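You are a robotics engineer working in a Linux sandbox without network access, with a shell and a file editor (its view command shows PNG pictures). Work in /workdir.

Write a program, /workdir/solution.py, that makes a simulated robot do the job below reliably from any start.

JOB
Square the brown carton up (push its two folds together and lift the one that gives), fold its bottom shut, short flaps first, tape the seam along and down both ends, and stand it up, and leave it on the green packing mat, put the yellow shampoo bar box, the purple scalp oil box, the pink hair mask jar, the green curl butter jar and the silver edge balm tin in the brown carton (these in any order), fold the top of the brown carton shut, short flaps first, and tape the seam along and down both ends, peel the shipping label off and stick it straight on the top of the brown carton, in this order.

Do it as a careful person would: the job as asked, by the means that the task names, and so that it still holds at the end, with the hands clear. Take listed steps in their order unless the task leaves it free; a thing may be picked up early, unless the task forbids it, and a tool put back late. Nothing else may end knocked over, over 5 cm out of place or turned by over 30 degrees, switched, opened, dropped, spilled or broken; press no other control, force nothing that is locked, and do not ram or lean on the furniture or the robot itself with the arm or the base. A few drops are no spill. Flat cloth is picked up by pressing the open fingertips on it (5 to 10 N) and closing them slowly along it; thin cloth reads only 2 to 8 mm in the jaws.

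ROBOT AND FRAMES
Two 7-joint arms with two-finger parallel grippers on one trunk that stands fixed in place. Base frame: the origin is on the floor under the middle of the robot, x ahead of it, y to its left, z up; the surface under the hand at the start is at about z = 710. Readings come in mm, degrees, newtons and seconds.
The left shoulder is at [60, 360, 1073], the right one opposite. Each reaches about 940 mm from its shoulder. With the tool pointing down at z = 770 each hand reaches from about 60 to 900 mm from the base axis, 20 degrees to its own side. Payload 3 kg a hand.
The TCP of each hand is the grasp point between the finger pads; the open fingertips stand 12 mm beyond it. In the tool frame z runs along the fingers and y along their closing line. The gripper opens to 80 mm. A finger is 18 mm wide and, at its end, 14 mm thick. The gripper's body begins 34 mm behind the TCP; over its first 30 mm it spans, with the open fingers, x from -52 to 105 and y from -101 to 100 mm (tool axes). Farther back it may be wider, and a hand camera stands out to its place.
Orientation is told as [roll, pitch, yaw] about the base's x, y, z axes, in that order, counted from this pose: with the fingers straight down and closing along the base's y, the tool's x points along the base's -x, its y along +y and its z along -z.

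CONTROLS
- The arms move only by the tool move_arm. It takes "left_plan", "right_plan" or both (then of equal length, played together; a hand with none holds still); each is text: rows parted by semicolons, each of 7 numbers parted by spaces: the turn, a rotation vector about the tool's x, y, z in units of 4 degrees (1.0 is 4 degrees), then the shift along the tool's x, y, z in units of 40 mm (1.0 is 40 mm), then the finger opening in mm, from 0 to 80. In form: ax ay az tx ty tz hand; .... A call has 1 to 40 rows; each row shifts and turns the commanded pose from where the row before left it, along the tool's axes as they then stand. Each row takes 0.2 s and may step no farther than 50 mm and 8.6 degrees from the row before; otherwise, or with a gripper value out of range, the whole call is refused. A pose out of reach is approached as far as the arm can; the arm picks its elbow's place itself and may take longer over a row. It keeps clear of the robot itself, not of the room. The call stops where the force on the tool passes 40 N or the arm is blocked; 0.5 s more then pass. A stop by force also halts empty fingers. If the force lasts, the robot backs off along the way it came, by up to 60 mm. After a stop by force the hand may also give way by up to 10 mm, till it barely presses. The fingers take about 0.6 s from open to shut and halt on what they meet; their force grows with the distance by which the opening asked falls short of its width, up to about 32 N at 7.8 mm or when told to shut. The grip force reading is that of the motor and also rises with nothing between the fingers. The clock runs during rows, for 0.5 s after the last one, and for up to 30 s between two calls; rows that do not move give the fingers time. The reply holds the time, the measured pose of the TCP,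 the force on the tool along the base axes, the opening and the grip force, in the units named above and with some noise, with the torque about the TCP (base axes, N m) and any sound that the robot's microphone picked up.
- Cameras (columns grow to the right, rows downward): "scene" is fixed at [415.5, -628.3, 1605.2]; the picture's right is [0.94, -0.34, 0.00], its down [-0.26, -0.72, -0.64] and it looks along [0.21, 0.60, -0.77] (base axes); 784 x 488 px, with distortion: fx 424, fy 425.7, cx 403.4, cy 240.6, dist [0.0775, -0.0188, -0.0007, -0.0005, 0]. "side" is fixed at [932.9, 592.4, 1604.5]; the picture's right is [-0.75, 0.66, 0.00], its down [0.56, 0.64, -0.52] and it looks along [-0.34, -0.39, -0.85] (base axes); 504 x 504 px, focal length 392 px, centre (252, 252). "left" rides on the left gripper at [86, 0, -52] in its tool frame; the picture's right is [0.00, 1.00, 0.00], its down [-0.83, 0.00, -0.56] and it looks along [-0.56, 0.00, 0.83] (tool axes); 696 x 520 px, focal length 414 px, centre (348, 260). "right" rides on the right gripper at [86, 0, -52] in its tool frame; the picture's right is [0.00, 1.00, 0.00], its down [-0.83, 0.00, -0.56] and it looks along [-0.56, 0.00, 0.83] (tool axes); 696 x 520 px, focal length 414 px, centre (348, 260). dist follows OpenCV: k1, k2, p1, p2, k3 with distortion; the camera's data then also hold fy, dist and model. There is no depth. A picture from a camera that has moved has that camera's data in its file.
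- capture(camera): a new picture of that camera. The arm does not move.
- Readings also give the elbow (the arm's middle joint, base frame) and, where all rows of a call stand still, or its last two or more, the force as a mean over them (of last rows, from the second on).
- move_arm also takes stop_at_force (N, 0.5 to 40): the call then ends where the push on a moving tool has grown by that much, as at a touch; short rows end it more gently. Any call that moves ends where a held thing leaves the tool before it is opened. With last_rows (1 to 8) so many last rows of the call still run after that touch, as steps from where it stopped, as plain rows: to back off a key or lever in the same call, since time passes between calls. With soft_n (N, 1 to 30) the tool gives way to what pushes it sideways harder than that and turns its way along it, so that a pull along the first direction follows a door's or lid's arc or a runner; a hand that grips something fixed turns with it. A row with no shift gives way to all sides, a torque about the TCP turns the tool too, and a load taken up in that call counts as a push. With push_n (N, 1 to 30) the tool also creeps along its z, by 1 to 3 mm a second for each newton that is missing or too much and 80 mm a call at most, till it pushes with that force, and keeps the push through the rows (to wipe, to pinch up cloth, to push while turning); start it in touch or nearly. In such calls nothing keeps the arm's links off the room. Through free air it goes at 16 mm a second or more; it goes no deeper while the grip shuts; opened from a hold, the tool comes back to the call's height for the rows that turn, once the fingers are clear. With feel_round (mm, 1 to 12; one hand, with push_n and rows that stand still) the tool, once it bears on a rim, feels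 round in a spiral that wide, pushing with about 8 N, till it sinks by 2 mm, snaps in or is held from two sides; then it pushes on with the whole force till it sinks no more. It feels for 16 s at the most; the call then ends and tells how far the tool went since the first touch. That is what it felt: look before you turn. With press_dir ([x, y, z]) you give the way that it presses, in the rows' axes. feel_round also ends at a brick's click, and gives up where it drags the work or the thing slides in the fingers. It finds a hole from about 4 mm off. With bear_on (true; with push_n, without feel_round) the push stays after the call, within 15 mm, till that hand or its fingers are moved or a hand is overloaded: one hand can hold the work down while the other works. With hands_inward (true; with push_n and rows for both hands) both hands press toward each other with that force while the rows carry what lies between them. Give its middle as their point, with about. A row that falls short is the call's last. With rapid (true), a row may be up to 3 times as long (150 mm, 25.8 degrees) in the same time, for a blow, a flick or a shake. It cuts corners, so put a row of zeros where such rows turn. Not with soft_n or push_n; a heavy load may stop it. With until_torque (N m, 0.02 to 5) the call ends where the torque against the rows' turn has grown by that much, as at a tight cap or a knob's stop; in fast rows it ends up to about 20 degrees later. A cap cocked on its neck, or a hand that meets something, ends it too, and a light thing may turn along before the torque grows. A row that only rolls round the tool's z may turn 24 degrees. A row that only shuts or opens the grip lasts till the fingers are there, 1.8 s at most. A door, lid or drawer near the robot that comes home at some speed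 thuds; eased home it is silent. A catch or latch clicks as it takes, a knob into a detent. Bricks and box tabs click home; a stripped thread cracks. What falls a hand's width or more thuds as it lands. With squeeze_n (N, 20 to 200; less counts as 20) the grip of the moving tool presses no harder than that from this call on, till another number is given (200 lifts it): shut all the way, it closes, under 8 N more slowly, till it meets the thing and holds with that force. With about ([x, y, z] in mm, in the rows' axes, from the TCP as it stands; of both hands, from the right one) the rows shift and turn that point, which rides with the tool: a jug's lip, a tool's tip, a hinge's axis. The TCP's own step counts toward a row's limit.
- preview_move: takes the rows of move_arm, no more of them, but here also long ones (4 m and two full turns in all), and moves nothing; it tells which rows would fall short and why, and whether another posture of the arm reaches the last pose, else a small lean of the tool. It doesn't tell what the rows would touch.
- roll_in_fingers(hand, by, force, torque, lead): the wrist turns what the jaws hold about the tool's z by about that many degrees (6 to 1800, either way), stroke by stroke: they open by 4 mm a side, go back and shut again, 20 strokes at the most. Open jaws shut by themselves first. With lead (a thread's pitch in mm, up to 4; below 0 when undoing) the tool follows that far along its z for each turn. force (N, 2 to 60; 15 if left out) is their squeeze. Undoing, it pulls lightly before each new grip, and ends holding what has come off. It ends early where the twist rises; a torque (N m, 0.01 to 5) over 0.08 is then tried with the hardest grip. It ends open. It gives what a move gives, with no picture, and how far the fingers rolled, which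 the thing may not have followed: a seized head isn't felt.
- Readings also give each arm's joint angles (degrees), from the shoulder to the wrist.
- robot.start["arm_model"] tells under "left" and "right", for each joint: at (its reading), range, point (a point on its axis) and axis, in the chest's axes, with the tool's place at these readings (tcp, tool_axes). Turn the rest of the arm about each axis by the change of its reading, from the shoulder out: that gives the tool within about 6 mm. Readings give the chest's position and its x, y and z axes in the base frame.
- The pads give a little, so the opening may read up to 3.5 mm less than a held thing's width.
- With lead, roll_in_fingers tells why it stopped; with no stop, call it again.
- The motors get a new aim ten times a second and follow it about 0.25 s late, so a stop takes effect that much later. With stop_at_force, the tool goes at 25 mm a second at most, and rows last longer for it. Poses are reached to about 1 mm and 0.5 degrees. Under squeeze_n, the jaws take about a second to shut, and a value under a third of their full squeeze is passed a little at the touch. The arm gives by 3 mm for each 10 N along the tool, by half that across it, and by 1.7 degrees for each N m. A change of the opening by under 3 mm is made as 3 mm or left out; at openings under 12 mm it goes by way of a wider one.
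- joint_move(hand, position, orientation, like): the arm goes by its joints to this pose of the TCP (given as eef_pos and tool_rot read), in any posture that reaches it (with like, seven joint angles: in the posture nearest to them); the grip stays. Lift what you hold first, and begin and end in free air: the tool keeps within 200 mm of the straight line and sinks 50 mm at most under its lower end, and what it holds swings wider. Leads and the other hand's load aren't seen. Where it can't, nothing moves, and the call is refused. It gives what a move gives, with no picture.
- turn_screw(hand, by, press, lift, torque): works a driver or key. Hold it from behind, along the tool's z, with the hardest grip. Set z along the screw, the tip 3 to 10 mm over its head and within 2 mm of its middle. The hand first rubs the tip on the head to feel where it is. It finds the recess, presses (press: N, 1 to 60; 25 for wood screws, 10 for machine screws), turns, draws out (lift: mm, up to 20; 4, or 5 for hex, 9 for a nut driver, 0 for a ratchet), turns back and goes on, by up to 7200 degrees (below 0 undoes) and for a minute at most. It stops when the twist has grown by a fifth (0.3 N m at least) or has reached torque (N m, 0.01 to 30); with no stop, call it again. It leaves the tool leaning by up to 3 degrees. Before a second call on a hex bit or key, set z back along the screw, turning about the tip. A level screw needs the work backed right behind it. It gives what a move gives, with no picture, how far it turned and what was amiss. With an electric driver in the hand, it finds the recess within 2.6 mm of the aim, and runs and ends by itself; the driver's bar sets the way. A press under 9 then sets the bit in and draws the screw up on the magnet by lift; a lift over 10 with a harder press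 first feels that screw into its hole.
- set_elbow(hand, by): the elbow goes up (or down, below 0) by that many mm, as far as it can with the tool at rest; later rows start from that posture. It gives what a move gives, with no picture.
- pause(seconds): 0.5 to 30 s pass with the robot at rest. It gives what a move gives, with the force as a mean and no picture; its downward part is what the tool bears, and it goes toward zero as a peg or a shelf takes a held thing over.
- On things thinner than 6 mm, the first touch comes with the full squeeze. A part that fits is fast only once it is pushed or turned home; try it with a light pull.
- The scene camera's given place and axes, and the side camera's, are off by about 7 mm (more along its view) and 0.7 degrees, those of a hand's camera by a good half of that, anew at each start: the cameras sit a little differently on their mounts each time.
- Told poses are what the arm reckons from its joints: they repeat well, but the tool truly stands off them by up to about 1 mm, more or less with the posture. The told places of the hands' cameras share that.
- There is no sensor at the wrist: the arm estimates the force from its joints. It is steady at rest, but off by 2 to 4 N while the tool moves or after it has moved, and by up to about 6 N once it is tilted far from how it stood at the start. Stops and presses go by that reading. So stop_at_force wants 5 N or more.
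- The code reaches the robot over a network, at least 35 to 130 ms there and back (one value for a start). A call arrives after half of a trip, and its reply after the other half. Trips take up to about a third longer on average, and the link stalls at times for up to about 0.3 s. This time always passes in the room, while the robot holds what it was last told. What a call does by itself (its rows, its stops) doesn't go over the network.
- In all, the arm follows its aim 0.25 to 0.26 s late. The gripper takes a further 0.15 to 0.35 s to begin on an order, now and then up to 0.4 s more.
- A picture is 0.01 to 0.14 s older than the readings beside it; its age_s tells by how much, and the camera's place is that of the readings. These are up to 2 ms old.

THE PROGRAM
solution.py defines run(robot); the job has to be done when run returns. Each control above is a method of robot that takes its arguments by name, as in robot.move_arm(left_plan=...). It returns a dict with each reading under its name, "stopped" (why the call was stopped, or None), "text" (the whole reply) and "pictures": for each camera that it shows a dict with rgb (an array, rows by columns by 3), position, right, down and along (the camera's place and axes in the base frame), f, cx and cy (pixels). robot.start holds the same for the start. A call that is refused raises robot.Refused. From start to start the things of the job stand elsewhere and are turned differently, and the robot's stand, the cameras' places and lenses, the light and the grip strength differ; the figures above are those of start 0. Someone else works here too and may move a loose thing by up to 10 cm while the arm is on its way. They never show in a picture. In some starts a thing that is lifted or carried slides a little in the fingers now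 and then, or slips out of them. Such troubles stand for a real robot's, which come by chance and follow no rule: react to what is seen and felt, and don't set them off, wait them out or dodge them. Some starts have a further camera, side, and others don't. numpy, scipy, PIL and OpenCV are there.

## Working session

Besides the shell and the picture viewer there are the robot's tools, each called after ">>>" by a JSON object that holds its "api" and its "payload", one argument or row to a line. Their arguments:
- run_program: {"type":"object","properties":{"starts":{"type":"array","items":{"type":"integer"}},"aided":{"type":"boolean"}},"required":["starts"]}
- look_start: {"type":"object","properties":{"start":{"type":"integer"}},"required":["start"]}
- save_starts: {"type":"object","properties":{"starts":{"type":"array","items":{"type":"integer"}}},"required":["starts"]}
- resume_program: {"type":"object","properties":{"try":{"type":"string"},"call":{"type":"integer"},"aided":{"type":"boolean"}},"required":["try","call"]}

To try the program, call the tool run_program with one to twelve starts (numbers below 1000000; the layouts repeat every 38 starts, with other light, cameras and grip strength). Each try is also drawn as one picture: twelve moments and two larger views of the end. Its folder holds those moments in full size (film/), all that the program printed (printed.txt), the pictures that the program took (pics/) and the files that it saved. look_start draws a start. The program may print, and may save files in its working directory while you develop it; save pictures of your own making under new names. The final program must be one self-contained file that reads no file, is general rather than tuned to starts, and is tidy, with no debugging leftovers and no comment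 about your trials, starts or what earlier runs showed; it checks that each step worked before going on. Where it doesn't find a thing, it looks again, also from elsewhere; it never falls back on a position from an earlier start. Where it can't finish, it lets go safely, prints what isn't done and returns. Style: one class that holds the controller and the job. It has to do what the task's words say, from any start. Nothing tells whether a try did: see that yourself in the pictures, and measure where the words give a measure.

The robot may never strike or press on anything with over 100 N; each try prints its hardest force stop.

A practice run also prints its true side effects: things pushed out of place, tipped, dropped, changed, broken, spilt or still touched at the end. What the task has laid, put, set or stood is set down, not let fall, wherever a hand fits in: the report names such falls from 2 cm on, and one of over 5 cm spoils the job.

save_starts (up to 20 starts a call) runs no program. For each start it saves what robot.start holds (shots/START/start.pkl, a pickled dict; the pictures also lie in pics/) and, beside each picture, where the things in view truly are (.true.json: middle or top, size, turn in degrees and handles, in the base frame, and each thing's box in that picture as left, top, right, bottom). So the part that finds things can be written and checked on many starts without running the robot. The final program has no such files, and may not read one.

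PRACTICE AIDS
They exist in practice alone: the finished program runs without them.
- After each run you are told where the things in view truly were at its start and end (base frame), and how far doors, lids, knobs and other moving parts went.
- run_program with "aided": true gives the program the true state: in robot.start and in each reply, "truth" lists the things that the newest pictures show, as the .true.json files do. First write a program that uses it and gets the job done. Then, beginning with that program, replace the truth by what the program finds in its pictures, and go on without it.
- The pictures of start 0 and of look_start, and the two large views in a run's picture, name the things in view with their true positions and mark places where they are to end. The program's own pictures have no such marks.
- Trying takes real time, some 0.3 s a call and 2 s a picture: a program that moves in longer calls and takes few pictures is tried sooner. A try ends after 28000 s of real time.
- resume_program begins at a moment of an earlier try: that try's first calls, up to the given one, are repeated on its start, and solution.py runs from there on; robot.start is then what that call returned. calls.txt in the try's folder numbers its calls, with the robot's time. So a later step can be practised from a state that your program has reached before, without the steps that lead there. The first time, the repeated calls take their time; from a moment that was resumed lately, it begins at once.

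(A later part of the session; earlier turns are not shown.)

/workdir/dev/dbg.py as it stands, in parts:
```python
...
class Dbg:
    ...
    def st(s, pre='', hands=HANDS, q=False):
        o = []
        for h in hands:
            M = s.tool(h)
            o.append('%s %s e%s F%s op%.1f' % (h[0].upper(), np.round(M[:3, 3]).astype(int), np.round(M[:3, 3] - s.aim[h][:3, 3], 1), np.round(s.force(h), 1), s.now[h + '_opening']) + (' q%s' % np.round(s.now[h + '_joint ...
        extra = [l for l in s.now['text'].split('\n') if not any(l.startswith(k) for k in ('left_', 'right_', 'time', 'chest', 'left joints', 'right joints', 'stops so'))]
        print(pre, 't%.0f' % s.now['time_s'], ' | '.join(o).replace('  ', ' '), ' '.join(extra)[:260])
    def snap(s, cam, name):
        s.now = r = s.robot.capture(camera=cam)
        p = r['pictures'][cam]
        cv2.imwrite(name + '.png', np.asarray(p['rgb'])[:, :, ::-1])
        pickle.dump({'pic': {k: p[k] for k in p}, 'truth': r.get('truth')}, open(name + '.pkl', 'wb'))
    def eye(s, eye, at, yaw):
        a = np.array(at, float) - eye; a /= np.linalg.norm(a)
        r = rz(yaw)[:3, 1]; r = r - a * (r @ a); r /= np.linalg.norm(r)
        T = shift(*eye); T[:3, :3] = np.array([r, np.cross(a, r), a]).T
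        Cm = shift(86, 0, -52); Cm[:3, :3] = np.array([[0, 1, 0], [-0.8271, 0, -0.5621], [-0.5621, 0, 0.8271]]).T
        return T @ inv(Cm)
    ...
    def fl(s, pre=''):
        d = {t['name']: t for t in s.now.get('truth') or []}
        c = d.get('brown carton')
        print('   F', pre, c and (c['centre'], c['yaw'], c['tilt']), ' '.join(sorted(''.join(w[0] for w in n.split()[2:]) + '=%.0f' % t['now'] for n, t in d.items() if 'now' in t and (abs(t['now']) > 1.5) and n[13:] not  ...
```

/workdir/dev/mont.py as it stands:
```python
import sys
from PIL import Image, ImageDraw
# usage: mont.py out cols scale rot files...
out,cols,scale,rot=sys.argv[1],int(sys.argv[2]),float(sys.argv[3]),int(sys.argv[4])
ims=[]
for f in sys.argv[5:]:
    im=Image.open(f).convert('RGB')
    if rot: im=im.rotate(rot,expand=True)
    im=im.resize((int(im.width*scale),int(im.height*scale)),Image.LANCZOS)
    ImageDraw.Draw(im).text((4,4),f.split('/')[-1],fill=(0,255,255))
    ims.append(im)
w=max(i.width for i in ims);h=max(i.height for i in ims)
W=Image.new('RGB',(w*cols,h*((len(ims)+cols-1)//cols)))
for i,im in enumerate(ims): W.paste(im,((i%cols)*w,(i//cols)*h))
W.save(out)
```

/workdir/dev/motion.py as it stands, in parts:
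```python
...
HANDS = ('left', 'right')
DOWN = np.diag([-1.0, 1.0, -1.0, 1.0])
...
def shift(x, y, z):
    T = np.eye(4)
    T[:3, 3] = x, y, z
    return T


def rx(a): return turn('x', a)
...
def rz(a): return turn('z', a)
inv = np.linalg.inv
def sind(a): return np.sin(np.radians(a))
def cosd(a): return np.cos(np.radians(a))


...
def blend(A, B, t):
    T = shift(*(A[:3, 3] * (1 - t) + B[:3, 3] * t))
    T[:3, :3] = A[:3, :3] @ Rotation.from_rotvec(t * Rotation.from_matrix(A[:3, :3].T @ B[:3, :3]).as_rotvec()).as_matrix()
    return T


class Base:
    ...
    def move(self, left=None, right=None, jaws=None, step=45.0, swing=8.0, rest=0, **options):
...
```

```bash
cd /workdir; head -12 runs/028_start0/printed.txt | cut -c1-300; python3 dev/mont.py v/m.png 3 1.3 0 runs/028_start0/s0.png runs/028_start0/s1.png runs/028_start0/s2.png; cat runs/028_start0/calls.txt | tail -22
```

```text
over t254 L [ 719  97 1019] e[0.4 0.1 0. ] F[0.8 0.8 0. ] op29.7 q[ -4 36 34 80 -21 70 -57] | R [ 564 -13 1019] e[0.3 0.1 0.1] F[-0.1 0.1 -0.3] op30.2 q[ 16 14 20 108 -6 58 -52] 
pinched t256 L [718 98 951] e[-0.7 0.5 -0.2] F[0. 1.5 1. ] op3.1 | R [564 -13 950] e[ 0.  0.3 -0.7] F[ 0.6 -1.4 -1.4] op3.1 
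   F  ([564.0, 45.0, 839.0], -90.0, 90) lbf=81 rbf=82 rw=87
turned t259 L [565 119 951] e[-0.2 -0.1 0.2] F[ 1.7 -0.8 0.8] op3.1 q[ 2 12 24 124 -7 46 30] | R [676 -35 950] e[ 0.7 0.7 -0.6] F[-1.  2.3 -1.8] op3.1 q[  5  36  29  89 -19  60 -142] 
   F  ([617.0, -35.0, 839.0], 0.0, 90) lbf=81 rbf=82 rw=88
   F  ([617.0, -35.0, 838.0], 0.0, 90) lbf=81 rbf=82 rw=88
above t265 L [ 620 153 1018] e[-0.2 -0.7 0.4] F[ 0.8 1.2 -0.2] op80.1 q[-11 10 27 118 26 49 -91] | R [ 620 -70 1017] e[ 0.4 -0.1 -0.5] F[-1.2 1.1 -1.6] op79.8 q[ -3 15 28 113 22 46 -81] 
a10 t267 L [621 126 950] e[0.7 1.3 1. ] F[1.3 6.2 1.7] op80.1 | R [621 -41 949] e[ 0.7 -1. -0.2] F[ 0. -4.7 0. ] op79.8 
   F  ([619.0, -35.0, 838.0], 0.0, 90) bbf=9 fbf=8 lbf=82 rbf=82 rw=88
a30 t268 L [622 112 949] e[2.2 6.5 3. ] F[ 1.4 15.2 4.8] op80.1 | R [623 -27 949] e[ 2.9 -5.6 2.8] F[ -2.1 -14.2  5.4] op79.8 
   F  ([622.0, -35.0, 838.0], 0.0, 90) bbf=22 fbf=22 lbf=82 rbf=82 rw=90
a60 t269 L [626 113 948] e[0. 0. 0.] F[0.1 8.6 3. ] op80.1 | R [626 -28 948] e[0. 0. 0.] F[-1.1 -7.8 0.2] op79.8 stopped in row 3 (right hand): the force on the tool passed its limit at 55 N (the readings are from after the stop); the commanded pose is now the measured one
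92 248.8 s pause
93 250.5 s move_arm
94 253.5 s move_arm
95 254.7 s move_arm
96 255.9 s move_arm
97 259.3 s move_arm
98 260.6 s move_arm
99 261.6 s move_arm
100 261.7 s capture
101 264.9 s move_arm
102 265.9 s move_arm
103 267.1 s move_arm
104 268.2 s move_arm
105 269.4 s move_arm
106 270.6 s move_arm
107 271.8 s move_arm
108 271.9 s capture
109 273.2 s move_arm
110 274.4 s move_arm
111 279.1 s pause
112 280.3 s move_arm
113 280.5 s capture
```

View /workdir/v/m.png

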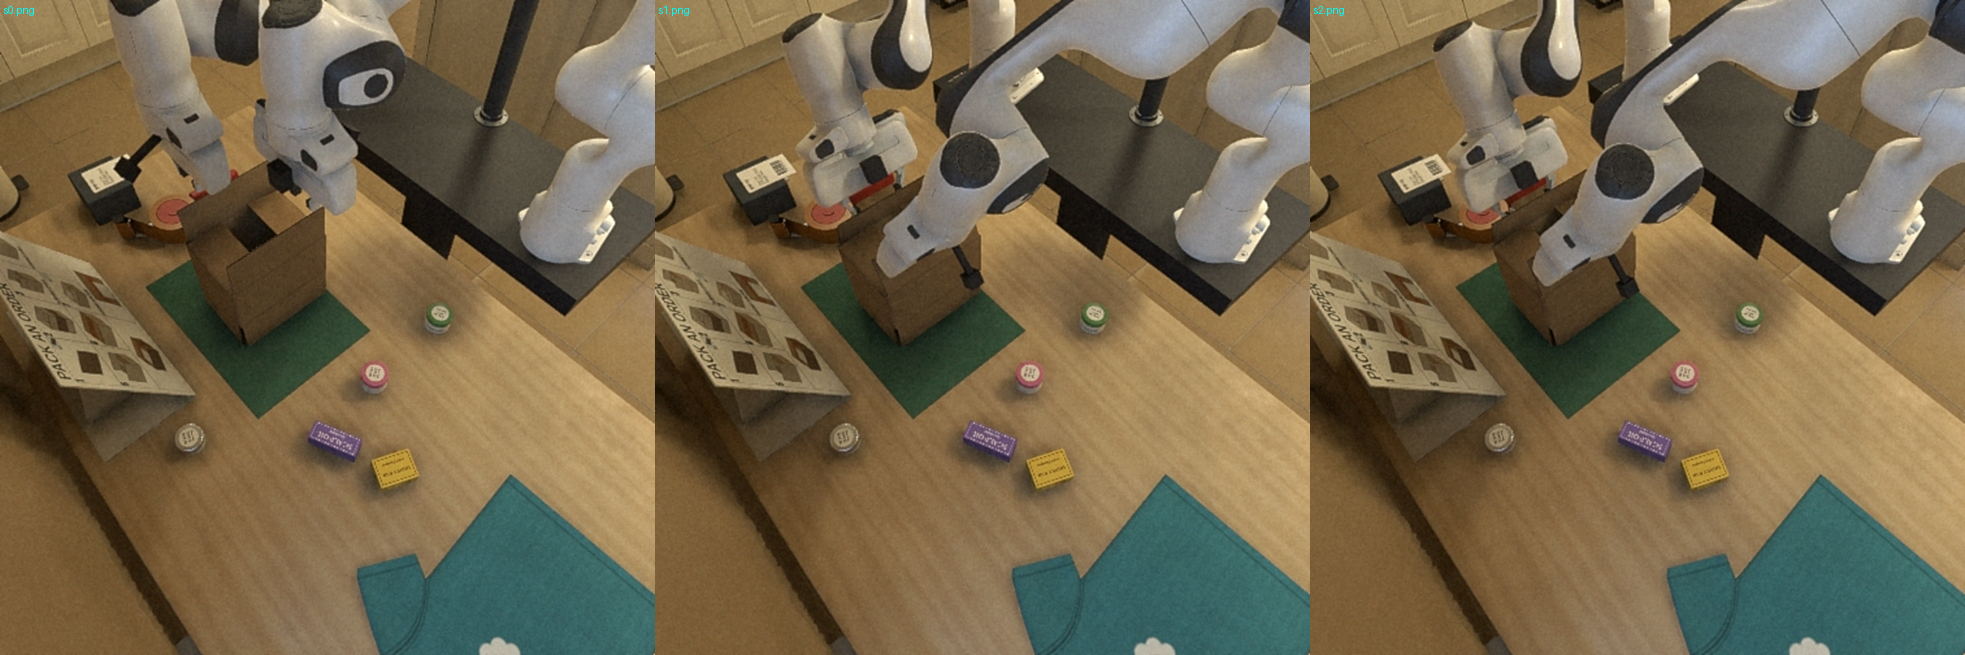

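```bash
cd /workdir
cat > dev/e22.py <<'EOF'
class X(Base, Dbg): pass
def run(robot):
    b = X(robot)
    b.jaws = {'left': 30, 'right': 30}
    C = shift(619.5, 42, 889) @ rz(180)
    def push(side, a, r=52, gap=0, tilt=25, u=35):
        d = 3.5 + gap + 9 * abs(cosd(a + tilt))
        v = 75 - r * sind(a) + d * cosd(a); z = r * cosd(a) + d * sind(a)
        return C @ rz(0 if side > 0 else 180) @ shift(-u, v, z) @ rx(-tilt) @ shift(0, 0, 12) @ rz(-90) @ DOWN
    def hold(z): return C @ rz(180) @ shift(0, 33, z) @ rx(-12) @ shift(0, 0, 12) @ rz(-90) @ DOWN
    b.move(hold(110), shift(0, 0, 70) @ push(1, 0, gap=20), jaws={'left': 80, 'right': 80}); b.st('above', q=True)
    b.move(hold(20), push(1, 0, gap=15)); b.move(hold(-6), step=12); b.st('shorts'); b.fl()
    def arc(side, angles, **k):
        h = HANDS[side > 0]
        ok = b.move(**{h: [push(side, a, **k) for a in angles]}, step=12); b.st('a%d' % angles[-1]); b.fl()
        assert ok or not b.now['stopped']
    arc(1, [0, 10]); arc(1, [20, 30]); arc(1, [45, 60]); arc(1, [75, 85]); arc(1, [92]); b.snap('side', 's1'); arc(1, [98])
    b.move([hold(30), hold(110), shift(0, 0, 70) @ push(-1, 0, gap=20), push(-1, 0, gap=15)]); b.st('left out'); b.fl()
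    arc(-1, [0, 10]); arc(-1, [20, 30]); arc(-1, [45, 60]); arc(-1, [75, 85]); arc(-1, [92]); arc(-1, [98]); b.snap('side', 's2')
    b.now = robot.pause(seconds=4); b.st('held'); b.fl()
    b.move(*[[push(s, a) for a in (90, 75, 60, 45)] + [shift(0, 0, 60) @ push(s, 40)] for s in (-1, 1)], step=15); b.snap('side', 's3'); b.fl()
    def roof(z): return C @ shift(75, 0, z + 12) @ rz(180) @ DOWN
    b.move(None, shift(560, -267, 950) @ DOWN); b.move(roof(80), jaws={'left': 40}); b.snap('left', 'l0')
    for z in (45, 30, 15, 6, 2, -2):
        b.move(roof(z), step=12); b.st('roof %d' % z, ['left']); b.fl()
    b.snap('side', 's4')
EOF
cat dev/motion.py dev/dbg.py dev/e22.py > solution.py; cat dev/e11.py
```

```text
class X(Base, Dbg): pass
def run(robot):
    b = X(robot)
    G = shift(620, -250, 739)
    grip = shift(-42, -17, 0) @ DOWN
    roller = shift(142, -52, 0)
    b.move(right=G @ shift(0, 0, 130) @ grip, jaws={'right': 44})
    b.move(right=G @ grip)
    b.move(jaws={'right': 0}, rest=4); b.st('shut', ['right'])
    b.move(right=G @ shift(-60, 0, 200) @ grip, step=25)
    UP = np.eye(4); UP[:3, :3] = np.array([[0, 0, -1], [1, 0, 0], [0, -1, 0]]).T
    Y = -20
    def gun(x, gap, phi):
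        return shift(x, Y, 719 + 12 + gap) @ UP @ rz(-phi) @ inv(roller) @ grip
    b.move(b.eye([660, 170, 800], [660, Y, 740], -90), gun(700, 60, -20), step=25); b.st('near', q=True); b.tr()
    b.snap('left', 'l0')
    b.move(right=gun(700, 10, -20), step=15)
    for gap in (4, 2, 0, -2, -4, -6):
        b.move(right=gun(700, gap, -20), step=10, rest=2); b.st('gap %d' % gap, ['right']); print(b.now['right_moment'])
    b.tr(); b.snap('left', 'l1')
    for x in (690, 670, 650, 620):
        b.move(right=gun(x, -6, -20), step=5); b.st('x %d' % x, ['right']); print(b.now['right_moment']); b.tr()
    b.snap('left', 'l2')
    for gap in (0, 15, 40):
        b.move(right=gun(620 - gap, gap, -20), step=5); b.st('away %d' % gap, ['right']); print(b.now['right_moment']); b.tr()
    b.snap('left', 'l3'); b.snap('side', 's3')
    print([t for t in b.now['truth'] if 'tape' in t['name']])
```

>>> {"api": "resume_program", "payload": {
  "try": "028_start0",
  "call": 100,
  "aided": true
}}

```text
start 0: the program ran to its end; ended at 304 s after 31 calls; force stops 3, the hardest at 52 N; side effects: pk carton front bottom is still touched; picture: runs/029_start0/film.png
truly, at the start (base frame, mm): brown carton middle [675.0, 123.0, 714.0], turned -85.0 degrees; green packing mat top [660.0, 55.0, 712.0], turned -90.0 degrees; yellow shampoo bar box middle [687.0, 489.0, 725.0], turned -23.0 degrees; brown carton inside top [631.0, 119.0, 790.0], turned -85.0 degrees; purple scalp oil box middle [729.0, 384.0, 727.0], turned -65.0 degrees; pink hair mask jar middle [592.0, 341.0, 731.0], turned 34.0 degrees; green curl butter jar middle [403.0, 332.0, 731.0], turned 111.0 degrees; silver edge balm tin middle [920.0, 211.0, 724.0], turned 70.0 degrees;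 shipping label middle [706.0, -417.0, 785.0], turned -95.0 degrees; brown carton back bottom flap middle [600.0, -34.0, 723.0], turned to 0.0 degrees (shut 90.0, open 0.0); brown carton right bottom flap middle [607.0, -64.0, 716.0], turned to -0.0 degrees (shut 90.0, open 0.0); brown carton back wall middle [689.0, -26.0, 723.0], turned to 178.0 degrees (shut 90.0, open 0.0); brown carton front bottom flap middle [586.0, 115.0, 714.0], turned to 0.0 degrees (shut 90.0, open 0.0); brown carton right wall middle [692.0, -56.0, 716.0], turned to 2.0 degrees (shut 90.0, open 0.0); brown carton left bottom flap middle [588.0, 146.0, 720.0], turned to 0.0 degrees (shut 90.0, open 0.0); red tape gun middle [620.0, -250.0, 739.0], turned 0.0 degrees
truly, at the end (base frame, mm): brown carton middle [624.0, 28.0, 838.0], turned 7.0 degrees; yellow shampoo bar box middle [687.0, 489.0, 725.0], turned -23.0 degrees; brown carton inside top [615.0, 104.0, 883.0], turned 7.0 degrees; purple scalp oil box middle [729.0, 384.0, 727.0], turned -65.0 degrees; pink hair mask jar middle [592.0, 341.0, 731.0], turned 34.0 degrees; green curl butter jar middle [403.0, 332.0, 731.0], turned 111.0 degrees; silver edge balm tin middle [920.0, 211.0, 724.0], turned 70.0 degrees; shipping label middle [706.0, -417.0, 785.0], turned -95.0 degrees; brown carton left bottom flap middle [547.0, 95.0, 891.0], turned to 81.4 degrees (shut 90.0, open 0.0); brown carton front bottom flap middle [623.0, 34.0, 927.0], turned to 9.0 degrees (shut 90.0, open 0.0); brown carton left wall middle [510.0, 91.0, 838.0], turned to 89.0 degrees (shut 90.0, open 0.0); brown carton back bottom flap middle [609.0, 172.0, 927.0], turned to 12.8 degrees (shut 90.0, open 0.0); brown carton right bottom flap middle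 [684.0, 114.0, 891.0], turned to 81.8 degrees (shut 90.0, open 0.0); brown carton back wall middle [608.0, 181.0, 839.0], turned to 91.0 degrees (shut 90.0, open 0.0); brown carton left top flap middle [510.0, 92.0, 753.0], turned to 0.1 degrees (shut 90.0, open 0.0); brown carton front top flap middle [624.0, 33.0, 750.0], turned to 6.9 degrees (shut 90.0, open 0.0)
truly, parts that move: brown carton back bottom flap turns from 90 (shut) to 0 (open) degrees: 0 at the start, -1.5 to 28.1 on the way, 12.8 at the end; brown carton right bottom flap turns from 90 (shut) to 0 (open) degrees: -0 at the start, -0 to 100.5 on the way, 81.8 at the end; brown carton back wall turns from 90 (shut) to 0 (open) degrees: 178 at the start, 90.9 to 178 on the way, 91 at the end; brown carton front bottom flap turns from 90 (shut) to 0 (open) degrees: 0 at the start, -1.3 to 9.3 on the way, 9 at the end; brown carton right wall turns from 90 (shut) to 0 (open) degrees: 2 at the start, 2 to 88.4 on the way, 88.1 at the end; brown carton left bottom flap turns from 90 (shut) to 0 (open) degrees: 0 at the start, 0 to 100 on the way, 81.4 at the end; brown carton left wall turns from 90 (shut) to 0 (open) degrees: 87.4 at the start, 87.4 to 89.1 on the way, 89 at the end; brown carton left top flap turns from 90 (shut) to 0 (open) degrees: 0 at the start, 0 to 0.1 on the way, 0.1 at the end
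951] e[0.1 0.5 1.4] F[0.7 3.4 0.1] op80.1 | R [654 15 901] e[-0.5 0.6 0. ] F[-1.7 1.3 -0.4] op79.8 
   F  ([619.0, 57.0, 838.0], 3.0, 90) bbf=7 lbf=84 rbf=87 rw=87
a60 t280 L [586 80 931] e[1. 0.6 1.3] F[2. 4.7 1.8] op80.1 | R [654 15 901] e[-0.2 0.1 0. ] F[-1.7 -0.5 -1.5] op79.8 
   F  ([622.0, 39.0, 838.0], 5.0, 90) bbf=14 fbf=3 lbf=82 rbf=87 rw=88
a85 t281 L [585 72 915] e[0.6 1.3 3.6] F[2.3 4.8 6.7] op80.1 | R [654 15 901] e[-0.4 0.2 0.2] F[-2.2 -1. -1.1] op79.8 
   F  ([622.0, 34.0, 838.0], 5.0, 90) bbf=22 fbf=6 ftf=2 lbf=81 rbf=87 rw=88
a92 t282 L [585 71 910] e[0.8 1.1 4. ] F[1.7 4.1 7.5] op80.1 | R [654 15 901] e[-0.3 0.3 0.2] F[-1.5 -1.2 -1.5] op79.8 
   F  ([623.0, 34.0, 838.0], 5.0, 90) bbf=25 fbf=6 ftf=2 lbf=81 rbf=87 rw=88
a98 t282 L [585 70 906] e[0.7 1.1 4.7] F[ 0.3 4.2 10.1] op80.1 | R [654 15 901] e[-0.3 0.2 0.2] F[-1.2 -0.8 -1.8] op79.8 
   F  ([623.0, 34.0, 838.0], 5.0, 90) bbf=28 fbf=6 ftf=2 lbf=84 rbf=87 rw=88
held t287 L [585 71 905] e[0.9 1.2 3.9] F[1.3 4.3 9.5] op79.8 | R [654 15 901] e[-0.4 0.2 0.2] F[-1.3 -1. -1.5] op79.8 
   F  ([623.0, 34.0, 838.0], 5.0, 90) bbf=28 fbf=6 ftf=2 lbf=84 rbf=87 rw=88
   F  ([621.0, 26.0, 838.0], 7.0, 90) bbf=13 lbf=81 rbf=86 rw=88
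roof 45 t298 L [547 38 973] e[0. 0. 0.] F[0.2 2.2 0.3] op40.0 stopped in row 3 (left hand): the force on the tool passed its limit at 43 N (the readings are from after the stop); the commanded pose is now the measured one
   F  ([624.0, 31.0, 838.0], 7.0, 90) bbf=13 fbf=5 lbf=81 rbf=82
roof 30 t299 L [544 41 932] e[-0.2 -0.8 1.5] F[0.5 1.5 1.3] op40.0 
   F  ([624.0, 31.0, 838.0], 7.0, 90) bbf=13 fbf=5 ftf=3 lbf=81 rbf=82
roof 15 t300 L [545 38 929] e[ 0.4 -4. 13.2] F[-2.8 1.1 23.1] op40.3 
   F  ([624.0, 27.0, 838.0], 7.0, 90) bbf=13 fbf=7 ftf=6 lbf=81 rbf=82
roof 6 t301 L [546 35 928] e[ 1. -6.7 21.1] F[-7.5 -1.4 39.1] op41.4 
   F  ([625.0, 22.0, 837.0], 7.0, 90) bbf=13 fbf=9 ftf=9 lbf=81 rbf=82
roof 2 t302 L [547 34 930] e[0. 0. 0.] F[0.9 2.6 4.2] op40.0 stopped in row 1 (left hand): the force on the tool passed its limit at 44 N (the readings are from after the stop); the commanded pose is now the measured one
   F  ([624.0, 28.0, 838.0], 7.0, 90) bbf=13 fbf=7 ftf=6 lbf=81 rbf=82
roof -2 t303 L [548 34 929] e[0. 0. 0.] F[1.6 0.3 7.9] op42.0 stopped in row 3 (left hand): the force on the tool passed its limit at 52 N (the readings are from after the stop); the commanded pose is now the measured one
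   F  ([625.0, 28.0, 838.0], 7.0, 90) bbf=13 fbf=9 ftf=7 lbf=81 rbf=82
```

```bash
cd /workdir; head -26 runs/029_start0/printed.txt | cut -c1-220; python3 dev/mont.py v/m.png 3 1.3 0 runs/029_start0/s1.png runs/029_start0/s2.png runs/029_start0/s3.png
```

```text
above t265 L [ 620  78 1012] e[0.5 0.6 1.4] F[0.6 1.9 0.5] op80.1 q[-10 17 36 111  1 50 -65] | R [ 654 -69 1022] e[-0.1 0.9 0.3] F[-0.6 0.6 -0.3] op79.8 q[ -3 20 26 106 19 48 -80] 
shorts t267 L [620 78 896] e[0.8 0.1 1.5] F[0.9 1.6 4.3] op79.8 | R [654 -64 952] e[-0.7 0.7 -0.3] F[ 0.5 -0.8 -0.4] op79.8 
   F  ([617.0, -35.0, 838.0], 0.0, 90) lbf=95 rbf=94 rw=88
a10 t268 L [620 78 896] e[0.9 0.5 1.6] F[2.2 2.6 2.4] op79.8 | R [654 -39 953] e[-0.3 0.4 0.4] F[-0.3 -2.9 -0.2] op79.8 
   F  ([621.0, -30.0, 840.0], 2.0, 91) fbf=5 lbf=96 rbf=95 rw=87
a30 t269 L [621 78 897] e[1.2 0.8 1.9] F[0.9 4.7 4. ] op79.8 | R [654 -20 949] e[ 0. -0.7 0.2] F[-0.6 -3.6 -1.2] op79.8 
   F  ([620.0, -18.0, 850.0], 1.0, 94) fbf=7 lbf=98 rbf=98 rw=87
a60 t271 L [621 80 897] e[1.7 2.5 2.6] F[1.2 8. 4.6] op79.8 | R [655  3 931] e[ 0.9 -1.9 1.4] F[ 0.1 -9.5 0.8] op79.8 
   F  ([619.0, 4.0, 853.0], 1.0, 97) bbf=14 fbf=9 lbf=98 rbf=98 rw=87
a85 t272 L [621 80 898] e[1.8 2.9 2.9] F[1.2 7.5 4.5] op80.1 | R [656 10 914] e[ 1.7 -3.3 2.5] F[ 0.2 -10.3  3.4] op79.8 
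   F  ([619.0, 15.0, 856.0], 1.0, 99) bbf=20 fbf=4 lbf=100 rbf=100 rw=87
a92 t273 L [621 80 898] e[1.8 2.2 2.9] F[2.2 6.5 3.5] op80.1 | R [657 10 913] e[ 2.3 -4.4 7. ] F[ -1.6 -14.2 11.3] op79.8 
   F  ([619.0, 15.0, 855.0], 1.0, 99) bbf=20 fbf=4 lbf=100 rbf=100 rw=88
a98 t274 L [621 80 898] e[1.7 2.2 2.8] F[1.6 6.1 5.2] op80.1 | R [656 12 905] e[ 1.8 -2.9 4.4] F[ 0.7 -9.3 8.9] op79.5 
   F  ([619.0, 20.0, 848.0], 1.0, 95) bbf=20 fbf=6 lbf=97 rbf=97 rw=87
left out t276 L [584 148 953] e[-0.4 -0.5 0.7] F[0.5 1.6 1.3] op80.1 | R [654 15 901] e[-0.3 0.4 0.3] F[-1.6 1.3 -0.7] op79.8 
   F  ([619.0, 57.0, 838.0], 3.0, 90) bbf=7 lbf=84 rbf=87 rw=87
a10 t277 L [585 124 954] e[0.1 0.3 1.2] F[-0.3 1.7 -0.6] op80.1 | R [654 15 901] e[-0.5 0.7 0. ] F[-1.7 0.9 -0.6] op79.8 
   F  ([619.0, 57.0, 838.0], 3.0, 90) bbf=7 lbf=84 rbf=87 rw=87
a30 t278 L [585 104 951] e[0.1 0.5 1.4] F[0.7 3.4 0.1] op80.1 | R [654 15 901] e[-0.5 0.6 0. ] F[-1.7 1.3 -0.4] op79.8 
   F  ([619.0, 57.0, 838.0], 3.0, 90) bbf=7 lbf=84 rbf=87 rw=87
a60 t280 L [586 80 931] e[1. 0.6 1.3] F[2. 4.7 1.8] op80.1 | R [654 15 901] e[-0.2 0.1 0. ] F[-1.7 -0.5 -1.5] op79.8 
   F  ([622.0, 39.0, 838.0], 5.0, 90) bbf=14 fbf=3 lbf=82 rbf=87 rw=88
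a85 t281 L [585 72 915] e[0.6 1.3 3.6] F[2.3 4.8 6.7] op80.1 | R [654 15 901] e[-0.4 0.2 0.2] F[-2.2 -1. -1.1] op79.8 
   F  ([622.0, 34.0, 838.0], 5.0, 90) bbf=22 fbf=6 ftf=2 lbf=81 rbf=87 rw=88
a92 t282 L [585 71 910] e[0.8 1.1 4. ] F[1.7 4.1 7.5] op80.1 | R [654 15 901] e[-0.3 0.3 0.2] F[-1.5 -1.2 -1.5] op79.8 
```

View /workdir/v/m.png

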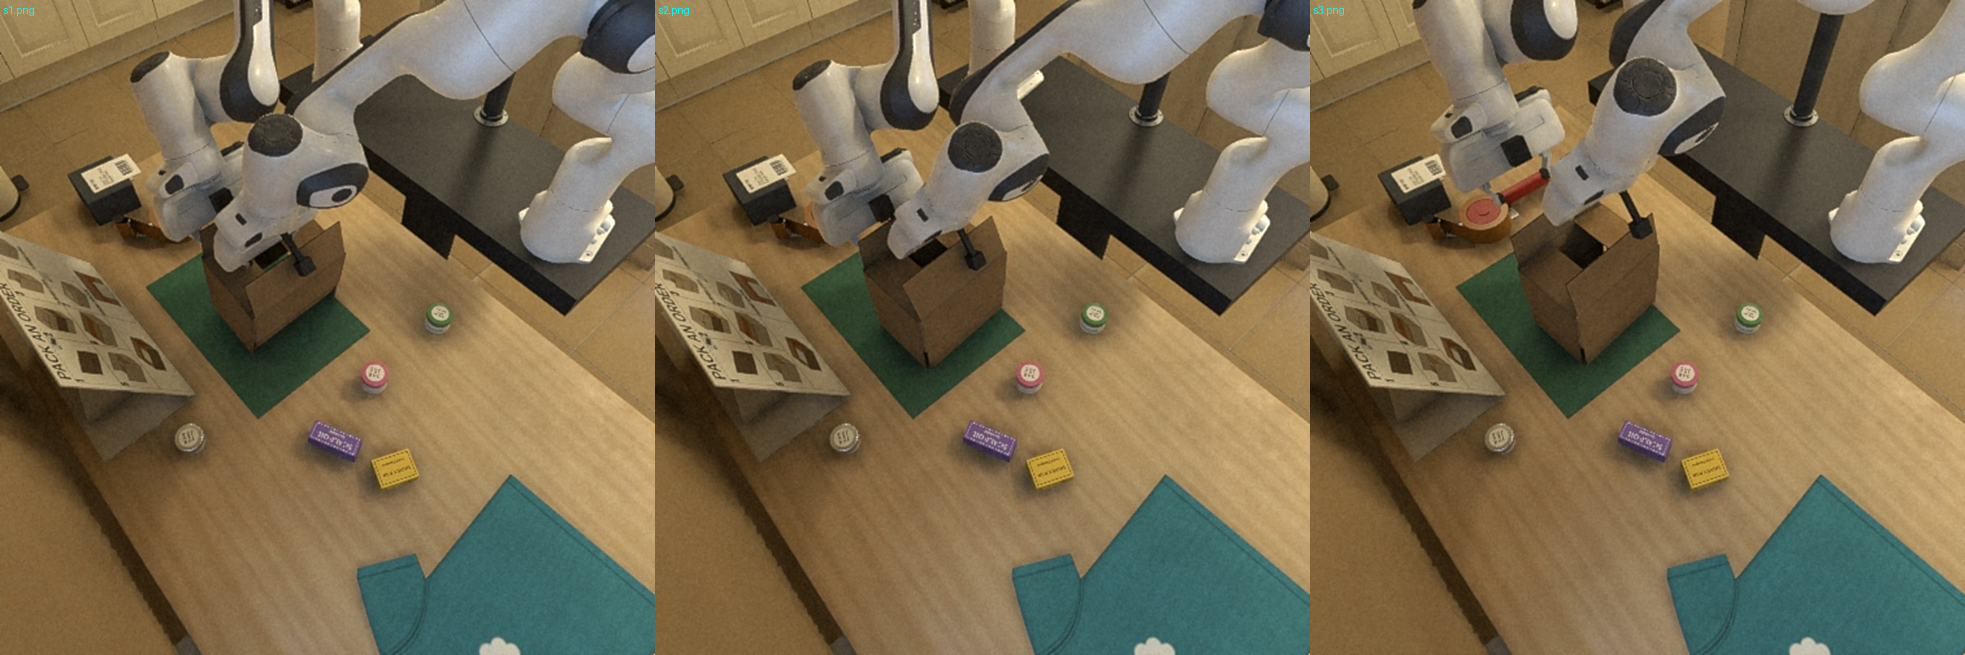

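```bash
cd /workdir
cat >> dev/dbg.py <<'EOF'
    def trueC(s, like=None, cam='side'):
        """carton frame from truth: origin at the middle of the upper long hinges"""
        if cam: s.now = s.robot.capture(camera=cam)
        d = {t['name']: t for t in s.now.get('truth') or []}
        c = d['brown carton']; w = d.get('brown carton inside')
        yaw = c['yaw']
        walls = [d[n] for n in ('brown carton left wall', 'brown carton right wall') if n in d]
        th = walls[0]['now'] if walls else 88
        f = np.array(c['centre'])
        other = [np.array(d[n]['centre']) for n in ('brown carton back wall', 'brown carton left wall', 'brown carton right wall') if n in d][0]
        n = rz(yaw)[:3, 1]; sgn = np.sign((other - f) @ n)
        mid = f + n * sgn * 76.75
        if 'brown carton back wall' in d: mid = (f + np.array(d['brown carton back wall']['centre'])) / 2
        if like is not None and cosd(yaw - like) < 0: yaw += 180
        print('   C', np.round(mid, 1), yaw, th)
        return shift(mid[0], mid[1], f[2] + 50.7) @ rz(yaw)
EOF
cat > dev/e23.py <<'EOF'
class X(Base, Dbg): pass
def run(robot):
    b = X(robot)
    b.jaws = {'left': 80, 'right': 80}
    C = shift(641, 42, 889) @ rz(-2.6)
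    def spush(side, a, r=42, gap=0):
        u = 105 - r * sind(a) + (3.5 + gap) * cosd(a); z = r * cosd(a) + (3.5 + gap) * sind(a)
        corner = 54 if a < 85 else 42
        return C @ shift(0, side * u, z) @ rx(-side * 5) @ shift(0, side * corner, 12) @ DOWN
    def sarc(angles, **k):
        b.move([spush(1, a, **k) for a in angles], [spush(-1, a, **k) for a in angles], step=12); b.st('a%d' % angles[-1]); b.fl()
    sarc([50, 70, 84, 90, 100, 110, 120]); b.now = robot.pause(seconds=5); sarc([100, 84, 70, 50, 30])
    b.move(*[shift(0, 0, 90) @ b.aim[h] for h in HANDS], jaws={'left': 30, 'right': 30})
    C = b.trueC(90)
    def pinch(C, z=62): return C @ shift(55, -77.5, z) @ rz(180) @ DOWN, C @ shift(-55, 77.5, z) @ DOWN
    b.move(*pinch(C, 130))
    b.move(*pinch(C), step=25); b.move(jaws={'left': 0, 'right': 0}); b.st('pinched'); b.fl()
    path = [blend(C, shift(620, 42, 889) @ rz(180), t) for t in np.linspace(0, 1, 13)[1:]]
    b.move([pinch(c)[0] for c in path], [pinch(c)[1] for c in path]); b.st('turned'); b.fl()
    b.move(jaws={'left': 30, 'right': 30}); b.move(*pinch(path[-1], 130)); C = b.trueC(180)
    def push(side, a, gap=0, tilt=25, u=35):
        r = 62 - a / 8
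        d = 3.5 + gap + 9 * abs(cosd(a + tilt))
        v = 75 - r * sind(a) + d * cosd(a); z = r * cosd(a) + d * sind(a)
        return C @ rz(0 if side > 0 else 180) @ shift(-u, v, z) @ rx(-tilt) @ shift(0, 0, 12) @ rz(-90) @ DOWN
    def hold(z): return C @ rz(180) @ shift(0, 33, z) @ rx(-12) @ shift(0, 0, 12) @ rz(-90) @ DOWN
    b.move(hold(110), shift(0, 0, 70) @ push(1, 0, gap=20), jaws={'left': 80, 'right': 80}); b.st('above')
    b.move(hold(50), push(1, 0, gap=15)); b.move(hold(-13), step=12); b.st('shorts'); b.fl()
    def arc(side, angles, **k):
        h = HANDS[side > 0]
        ok = b.move(**{h: [push(side, a, **k) for a in angles]}, step=12); b.st('a%d' % angles[-1]); b.fl()
        assert ok or not b.now['stopped']
    arc(1, [0, 10]); arc(1, [20, 30]); arc(1, [45, 60]); arc(1, [75, 85]); arc(1, [92]); b.snap('side', 's1'); arc(1, [98])
    b.move([hold(30), hold(110), shift(0, 0, 70) @ push(-1, 0, gap=20), push(-1, 0, gap=15)]); b.st('left out'); b.fl()
    arc(-1, [0, 10]); arc(-1, [20, 30]); arc(-1, [45, 60]); arc(-1, [75, 85]); arc(-1, [92]); arc(-1, [98]); b.snap('side', 's2')
    b.now = robot.pause(seconds=4); b.st('held'); b.fl()
    b.move(*[[push(s, a) for a in (90, 75, 60, 45)] + [shift(0, 0, 60) @ push(s, 40)] for s in (-1, 1)], step=15); b.snap('side', 's3'); b.fl()
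EOF
cat dev/motion.py dev/dbg.py dev/e23.py > solution.py
```

```text
(no output)
```

>>> {"api": "resume_program", "payload": {
  "try": "026_start0",
  "call": 75,
  "aided": true
}}

```text
start 0: the program ran to its end; ended at 167 s after 33 calls; force stops 0; side effects: none; picture: runs/030_start0/film.png
truly, at the start (base frame, mm): brown carton middle [675.0, 123.0, 714.0], turned -85.0 degrees; green packing mat top [660.0, 55.0, 712.0], turned -90.0 degrees; yellow shampoo bar box middle [687.0, 489.0, 725.0], turned -23.0 degrees; brown carton inside top [631.0, 119.0, 790.0], turned -85.0 degrees; purple scalp oil box middle [729.0, 384.0, 727.0], turned -65.0 degrees; pink hair mask jar middle [592.0, 341.0, 731.0], turned 34.0 degrees; green curl butter jar middle [403.0, 332.0, 731.0], turned 111.0 degrees; silver edge balm tin middle [920.0, 211.0, 724.0], turned 70.0 degrees; shipping label middle [706.0, -417.0, 785.0], turned -95.0 degrees; brown carton back bottom flap middle [600.0, -34.0, 723.0], turned to 0.0 degrees (shut 90.0, open 0.0); brown carton right bottom flap middle [607.0, -64.0, 716.0], turned to -0.0 degrees (shut 90.0, open 0.0); brown carton back wall middle [689.0, -26.0, 723.0], turned to 178.0 degrees (shut 90.0, open 0.0); brown carton front bottom flap middle [586.0, 115.0, 714.0], turned to 0.0 degrees (shut 90.0, open 0.0); brown carton right wall middle [692.0, -56.0, 716.0], turned to 2.0 degrees (shut 90.0, open 0.0); brown carton left bottom flap middle [588.0, 146.0, 720.0], turned to 0.0 degrees (shut 90.0, open 0.0); red tape gun middle [620.0, -250.0, 739.0], turned 0.0 degrees
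truly, at the end (base frame, mm): brown carton middle [617.0, -22.0, 838.0], turned 0.0 degrees; yellow shampoo bar box middle [687.0, 489.0, 725.0], turned -23.0 degrees; purple scalp oil box middle [729.0, 384.0, 727.0], turned -65.0 degrees; pink hair mask jar middle [592.0, 341.0, 731.0], turned 34.0 degrees; green curl butter jar middle [403.0, 332.0, 731.0], turned 111.0 degrees; silver edge balm tin middle [920.0, 211.0, 724.0], turned 70.0 degrees; shipping label middle [706.0, -417.0, 785.0], turned -95.0 degrees; brown carton back bottom flap middle [622.0, 102.0, 913.0], turned to 51.4 degrees (shut 90.0, open 0.0); brown carton front bottom flap middle [617.0, 8.0, 912.0], turned to 52.7 degrees (shut 90.0, open 0.0); brown carton left bottom flap middle [551.0, 53.0, 886.0], turned to 88.7 degrees (shut 90.0, open 0.0); brown carton right bottom flap middle [688.0, 57.0, 886.0], turned to 88.7 degrees (shut 90.0, open 0.0); brown carton back wall middle [622.0, 131.0, 838.0], turned to 92.4 degrees (shut 90.0, open 0.0); brown carton left wall middle [513.0, 54.0, 838.0], turned to 87.6 degrees (shut 90.0, open 0.0); brown carton right wall middle [726.0, 56.0, 838.0], turned to 87.6 degrees (shut 90.0, open 0.0); brown carton front top flap middle [617.0, -21.0, 750.0], turned to 2.0 degrees (shut 90.0, open 0.0); brown carton back top flap middle [622.0, 131.0, 750.0], turned to 1.4 degrees (shut 90.0, open 0.0)
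truly, parts that move: brown carton back bottom flap turns from 90 (shut) to 0 (open) degrees: 0 at the start, -1.5 to 90.3 on the way, 51.4 at the end; brown carton right bottom flap turns from 90 (shut) to 0 (open) degrees: -0 at the start, -0 to 108.7 on the way, 88.7 at the end; brown carton back wall turns from 90 (shut) to 0 (open) degrees: 178 at the start, 91.4 to 178 on the way, 92.4 at the end; brown carton front bottom flap turns from 90 (shut) to 0 (open) degrees: 0 at the start, -1.5 to 90.3 on the way, 52.7 at the end; brown carton right wall turns from 90 (shut) to 0 (open) degrees: 2 at the start, 2 to 88.6 on the way, 87.6 at the end; brown carton left bottom flap turns from 90 (shut) to 0 (open) degrees: 0 at the start, 0 to 109.5 on the way, 88.7 at the end; brown carton left wall turns from 90 (shut) to 0 (open) degrees: 87.4 at the start, 87.4 to 88.6 on the way, 87.6 at the end; brown carton left top flap turns from 90 (shut) to 0 (open) degrees: 0 at the start, 0 to 0 on the way, 0 at the end
=104 rbf=104 rw=87
a60 t147 L [622 79 889] e[0.9 1.4 2. ] F[0.4 5.2 3.9] op79.8 | R [658  5 934] e[ 1.7 -1.7 3.7] F[ 0.9 -6.  6. ] op79.8 
   F  ([618.0, -15.0, 838.0], 0.0, 91) bbf=4 btf=13 fbf=42 lbf=101 rbf=101 rw=87
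a85 t149 L [622 76 890] e[ 0.9 -1.2 2.6] F[ 2.4 -0.9 5.1] op79.8 | R [657 14 917] e[1.2 1.7 6.4] F[ 0.9 0.5 10.5] op79.5 
   F  ([618.0, -17.0, 838.0], 0.0, 90) bbf=3 btf=12 fbf=67 ftf=2 lbf=101 rbf=100 rw=87
a92 t150 L [622 76 890] e[ 0.6 -1.7 2.9] F[ 1.9 -1.5 5.3] op79.8 | R [657 15 911] e[1. 1.9 5.9] F[0.3 2. 9.9] op79.5 
   F  ([618.0, -19.0, 838.0], 0.0, 90) bbf=2 btf=10 fbf=78 ftf=3 lbf=101 rbf=100 rw=87
a98 t150 L [622 76 890] e[ 0.5 -1.7 2.9] F[ 1. -1.7 5.8] op79.8 | R [657 15 906] e[1.1 2.6 5.1] F[1. 3.2 7.3] op79.5 
   F  ([618.0, -20.0, 838.0], 0.0, 90) bbf=2 btf=10 fbf=88 ftf=3 lbf=101 rbf=100 rw=87
left out t152 L [585 148 962] e[-0.6 -0.2 0.2] F[1.4 1.9 0.8] op80.1 | R [657 14 905] e[0.9 1.2 4.2] F[-1.1 -0.4 7.8] op79.5 
   F  ([617.0, -21.0, 838.0], 0.0, 90) fbf=90 ftf=3 lbf=90 rbf=90 rw=88
a10 t154 L [586 124 963] e[0.3 2.3 1.4] F[1.7 7.9 2. ] op80.1 | R [657 12 905] e[ 1.1 -0.3 4.3] F[-1.5 -5.4 8.1] op79.5 
   F  ([617.0, -22.0, 838.0], 0.0, 90) bbf=18 fbf=90 ftf=4 lbf=90 rbf=90 rw=88
a30 t155 L [586 103 955] e[0. 2.6 0.5] F[1.1 7.9 0.3] op80.1 | R [657 11 906] e[ 1.2 -1.2 4.6] F[-2.5 -6.6 9. ] op79.5 
   F  ([617.0, -23.0, 838.0], 0.0, 90) bbf=36 fbf=90 ftf=4 lbf=90 rbf=90 rw=88
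a60 t156 L [586 79 932] e[0.4 2.2 1.8] F[1.3 6.8 3.4] op79.8 | R [657 11 905] e[ 1.2 -1.  4.4] F[-2.7 -6.9 9.5] op79.8 
   F  ([618.0, -23.0, 838.0], 1.0, 90) bbf=62 fbf=90 ftf=5 lbf=90 rbf=90 rw=87
a85 t157 L [586 73 914] e[0.4 1.1 3.1] F[1.7 3.6 5.1] op79.8 | R [657 12 905] e[1.1 0.1 4.1] F[-0.7 -4.3 8.1] op79.8 
   F  ([617.0, -22.0, 838.0], 1.0, 90) bbf=82 fbf=90 ftf=4 lbf=90 rbf=90 rw=87
a92 t158 L [586 72 908] e[0.4 0.9 2.5] F[1.5 3.7 4.6] op80.1 | R [657 13 905] e[1.1 0.4 4.1] F[-0.9 -4.1 8.6] op79.8 
   F  ([617.0, -22.0, 838.0], 1.0, 90) bbf=88 fbf=90 ftf=4 lbf=90 rbf=90 rw=87
a98 t159 L [586 72 905] e[0.2 0.4 4.2] F[0.7 3. 6.9] op80.1 | R [657 13 905] e[1.1 0.3 4. ] F[-0.2 -4.2 8.4] op79.8 
   F  ([617.0, -22.0, 838.0], 1.0, 90) bbf=90 fbf=90 ftf=4 lbf=90 rbf=90 rw=87
held t164 L [586 72 905] e[0.2 0.4 4.2] F[0.5 3. 6.8] op80.1 | R [657 13 905] e[1.2 0.3 4. ] F[ 0. -4.1 8.2] op79.8 
   F  ([618.0, -22.0, 838.0], 1.0, 90) bbf=90 fbf=90 ftf=4 lbf=90 rbf=90 rw=87
   F  ([617.0, -22.0, 838.0], 0.0, 90) bbf=51 fbf=53 ftf=2 lbf=89 rbf=89 rw=88
```

```bash
cd /workdir; head -30 runs/030_start0/printed.txt | cut -c1-200
```

```text
a120 t117 L [646 151 882] e[ 0.1 -1.  2.5] F[-0.5 0.2 6.7] op80.1 | R [636 -66 882] e[0.1 1.8 2.8] F[ 0.8 -0.1 3.3] op79.8 
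   F  ([564.0, 46.0, 838.0], -90.0, 90) lbf=109 rbf=108 rw=88
a30 t125 L [647 184 935] e[-0.3 0.2 0.8] F[1.4 0.7 0.1] op80.1 | R [ 634 -100 934] e[-0.1 0.2 0. ] F[ 0.6 0.7 -2.7] op80.1 
   F  ([562.0, 46.0, 838.0], -91.0, 90) lbf=64 rbf=64 rw=88
   C [639.  42. 838.] 89.0 87.5
pinched t132 L [717 96 951] e[-0.6 -0.  0.7] F[-0.1 0.2 -0.4] op3.1 | R [561 -11 950] e[ 0.3 0.5 -0.2] F[ 0.1 1.4 -1.8] op3.1 
   F  ([562.0, 46.0, 838.0], -91.0, 90) lbf=64 rbf=64 rw=88
turned t136 L [565 120 951] e[-0.1 0.6 0.3] F[ 0.9 -0.8 0. ] op3.1 | R [675 -35 950] e[ 0.2 0.7 -0.5] F[-0.1 2.6 0.2] op3.1 
   F  ([618.0, -35.0, 839.0], 0.0, 90) lbf=64 rbf=64 rw=88
   C [621.  42. 838.] 180.0 88.6
above t141 L [ 621  77 1011] e[-0.2 -0.3 0.8] F[-0.8 1.3 1.2] op80.1 | R [ 656 -70 1031] e[ 0.2 -0.1 -0.6] F[-1.8 -0.9 -1.7] op79.8 
shorts t144 L [622 78 891] e[0.6 0.1 3.2] F[1.2 0.5 6.6] op80.1 | R [656 -65 961] e[ 0.3 0. -0.2] F[-0.9 0.7 -0.2] op79.8 
   F  ([619.0, -35.0, 838.0], 0.0, 90) lbf=101 rbf=100 rw=88
a10 t145 L [622 79 890] e[0.7 1.7 2.7] F[0.2 3.4 6.6] op80.1 | R [657 -39 961] e[ 0.7 -1.1 -0.5] F[-0.8 -2.8 0. ] op79.8 
   F  ([619.0, -33.0, 839.0], 0.0, 90) fbf=7 lbf=102 rbf=101 rw=88
a30 t146 L [622 80 890] e[1.1 2.1 2.4] F[-0.5 6.5 5.5] op79.8 | R [657 -19 955] e[ 1.2 -2.4 0.5] F[-0.6 -5.9 1.2] op79.8 
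   F  ([617.0, -23.0, 847.0], 0.0, 93) bbf=2 btf=3 fbf=14 lbf=104 rbf=104 rw=87
a60 t147 L [622 79 889] e[0.9 1.4 2. ] F[0.4 5.2 3.9] op79.8 | R [658  5 934] e[ 1.7 -1.7 3.7] F[ 0.9 -6.  6. ] op79.8 
   F  ([618.0, -15.0, 838.0], 0.0, 91) bbf=4 btf=13 fbf=42 lbf=101 rbf=101 rw=87
a85 t149 L [622 76 890] e[ 0.9 -1.2 2.6] F[ 2.4 -0.9 5.1] op79.8 | R [657 14 917] e[1.2 1.7 6.4] F[ 0.9 0.5 10.5] op79.5 
   F  ([618.0, -17.0, 838.0], 0.0, 90) bbf=3 btf=12 fbf=67 ftf=2 lbf=101 rbf=100 rw=87
a92 t150 L [622 76 890] e[ 0.6 -1.7 2.9] F[ 1.9 -1.5 5.3] op79.8 | R [657 15 911] e[1. 1.9 5.9] F[0.3 2. 9.9] op79.5 
   F  ([618.0, -19.0, 838.0], 0.0, 90) bbf=2 btf=10 fbf=78 ftf=3 lbf=101 rbf=100 rw=87
a98 t150 L [622 76 890] e[ 0.5 -1.7 2.9] F[ 1. -1.7 5.8] op79.8 | R [657 15 906] e[1.1 2.6 5.1] F[1. 3.2 7.3] op79.5 
   F  ([618.0, -20.0, 838.0], 0.0, 90) bbf=2 btf=10 fbf=88 ftf=3 lbf=101 rbf=100 rw=87
left out t152 L [585 148 962] e[-0.6 -0.2 0.2] F[1.4 1.9 0.8] op80.1 | R [657 14 905] e[0.9 1.2 4.2] F[-1.1 -0.4 7.8] op79.5 
   F  ([617.0, -21.0, 838.0], 0.0, 90) fbf=90 ftf=3 lbf=90 rbf=90 rw=88
a10 t154 L [586 124 963] e[0.3 2.3 1.4] F[1.7 7.9 2. ] op80.1 | R [657 12 905] e[ 1.1 -0.3 4.3] F[-1.5 -5.4 8.1] op79.5 
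   F  ([617.0, -22.0, 838.0], 0.0, 90) bbf=18 fbf=90 ftf=4 lbf=90 rbf=90 rw=88
a30 t155 L [586 103 955] e[0. 2.6 0.5] F[1.1 7.9 0.3] op80.1 | R [657 11 906] e[ 1.2 -1.2 4.6] F[-2.5 -6.6 9. ] op79.5 
```

```bash
cd /workdir
tail -1 runs/030_start0/calls.txt
cat > dev/e24.py <<'EOF'
class X(Base, Dbg): pass
def run(robot):
    b = X(robot)
    b.jaws = {'left': 80, 'right': 80}
    G = shift(620, -250, 739)
    grip = shift(-42, -17, 0) @ DOWN
    roller = shift(142, -52, 0)
    C = shift(619.5, 54.5, 889) @ rz(180)
    def roof(z): return C @ shift(80, 0, z + 12) @ rz(180) @ DOWN
    b.move(None, G @ shift(0, 0, 230) @ grip, jaws={'right': 44})
    b.move(roof(90), G @ shift(0, 0, 100) @ grip, jaws={'left': 36})
    b.move(roof(60), G @ grip)
    b.move(jaws={'right': 0}, rest=4); b.st('shut', ['right'])
    for z in (30, 15, 4, -2):
        b.move(roof(z), step=12); b.st('roof %d' % z, ['left']); b.fl()
    UP = np.eye(4); UP[:3, :3] = np.array([[0, 0, -1], [-1, 0, 0], [0, 1, 0]]).T
    def gun(u, z, lean):
        return C @ shift(u, 0, z) @ UP @ rz(lean) @ inv(roller) @ grip
    b.move(right=G @ shift(0, 0, 200) @ grip, step=25)
    b.move(right=shift(0, -220, 0) @ gun(-150, -30, 0), step=25); b.st('up', q=True)
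    b.move(right=gun(-150, -55, 0), step=25); b.st('near', q=True); b.snap('side', 's0'); b.snap('scene', 'c0')
    for u in (-126, -121, -118, -115):
        b.move(right=gun(u, -55, 0), step=8, rest=2); b.st('u %d' % u); b.fl()
    b.snap('side', 's1')
    for z in (-40, -20, 0):
        b.move(right=gun(-115, z, 0), step=6); b.st('z %d' % z); b.fl()
    b.snap('side', 's2'); b.snap('right', 'r2')
    print([t for t in b.now['truth'] if 'tape' in t['name']])
EOF
cat dev/motion.py dev/dbg.py dev/e24.py > solution.py
```

```text
108 166.6 s capture
```

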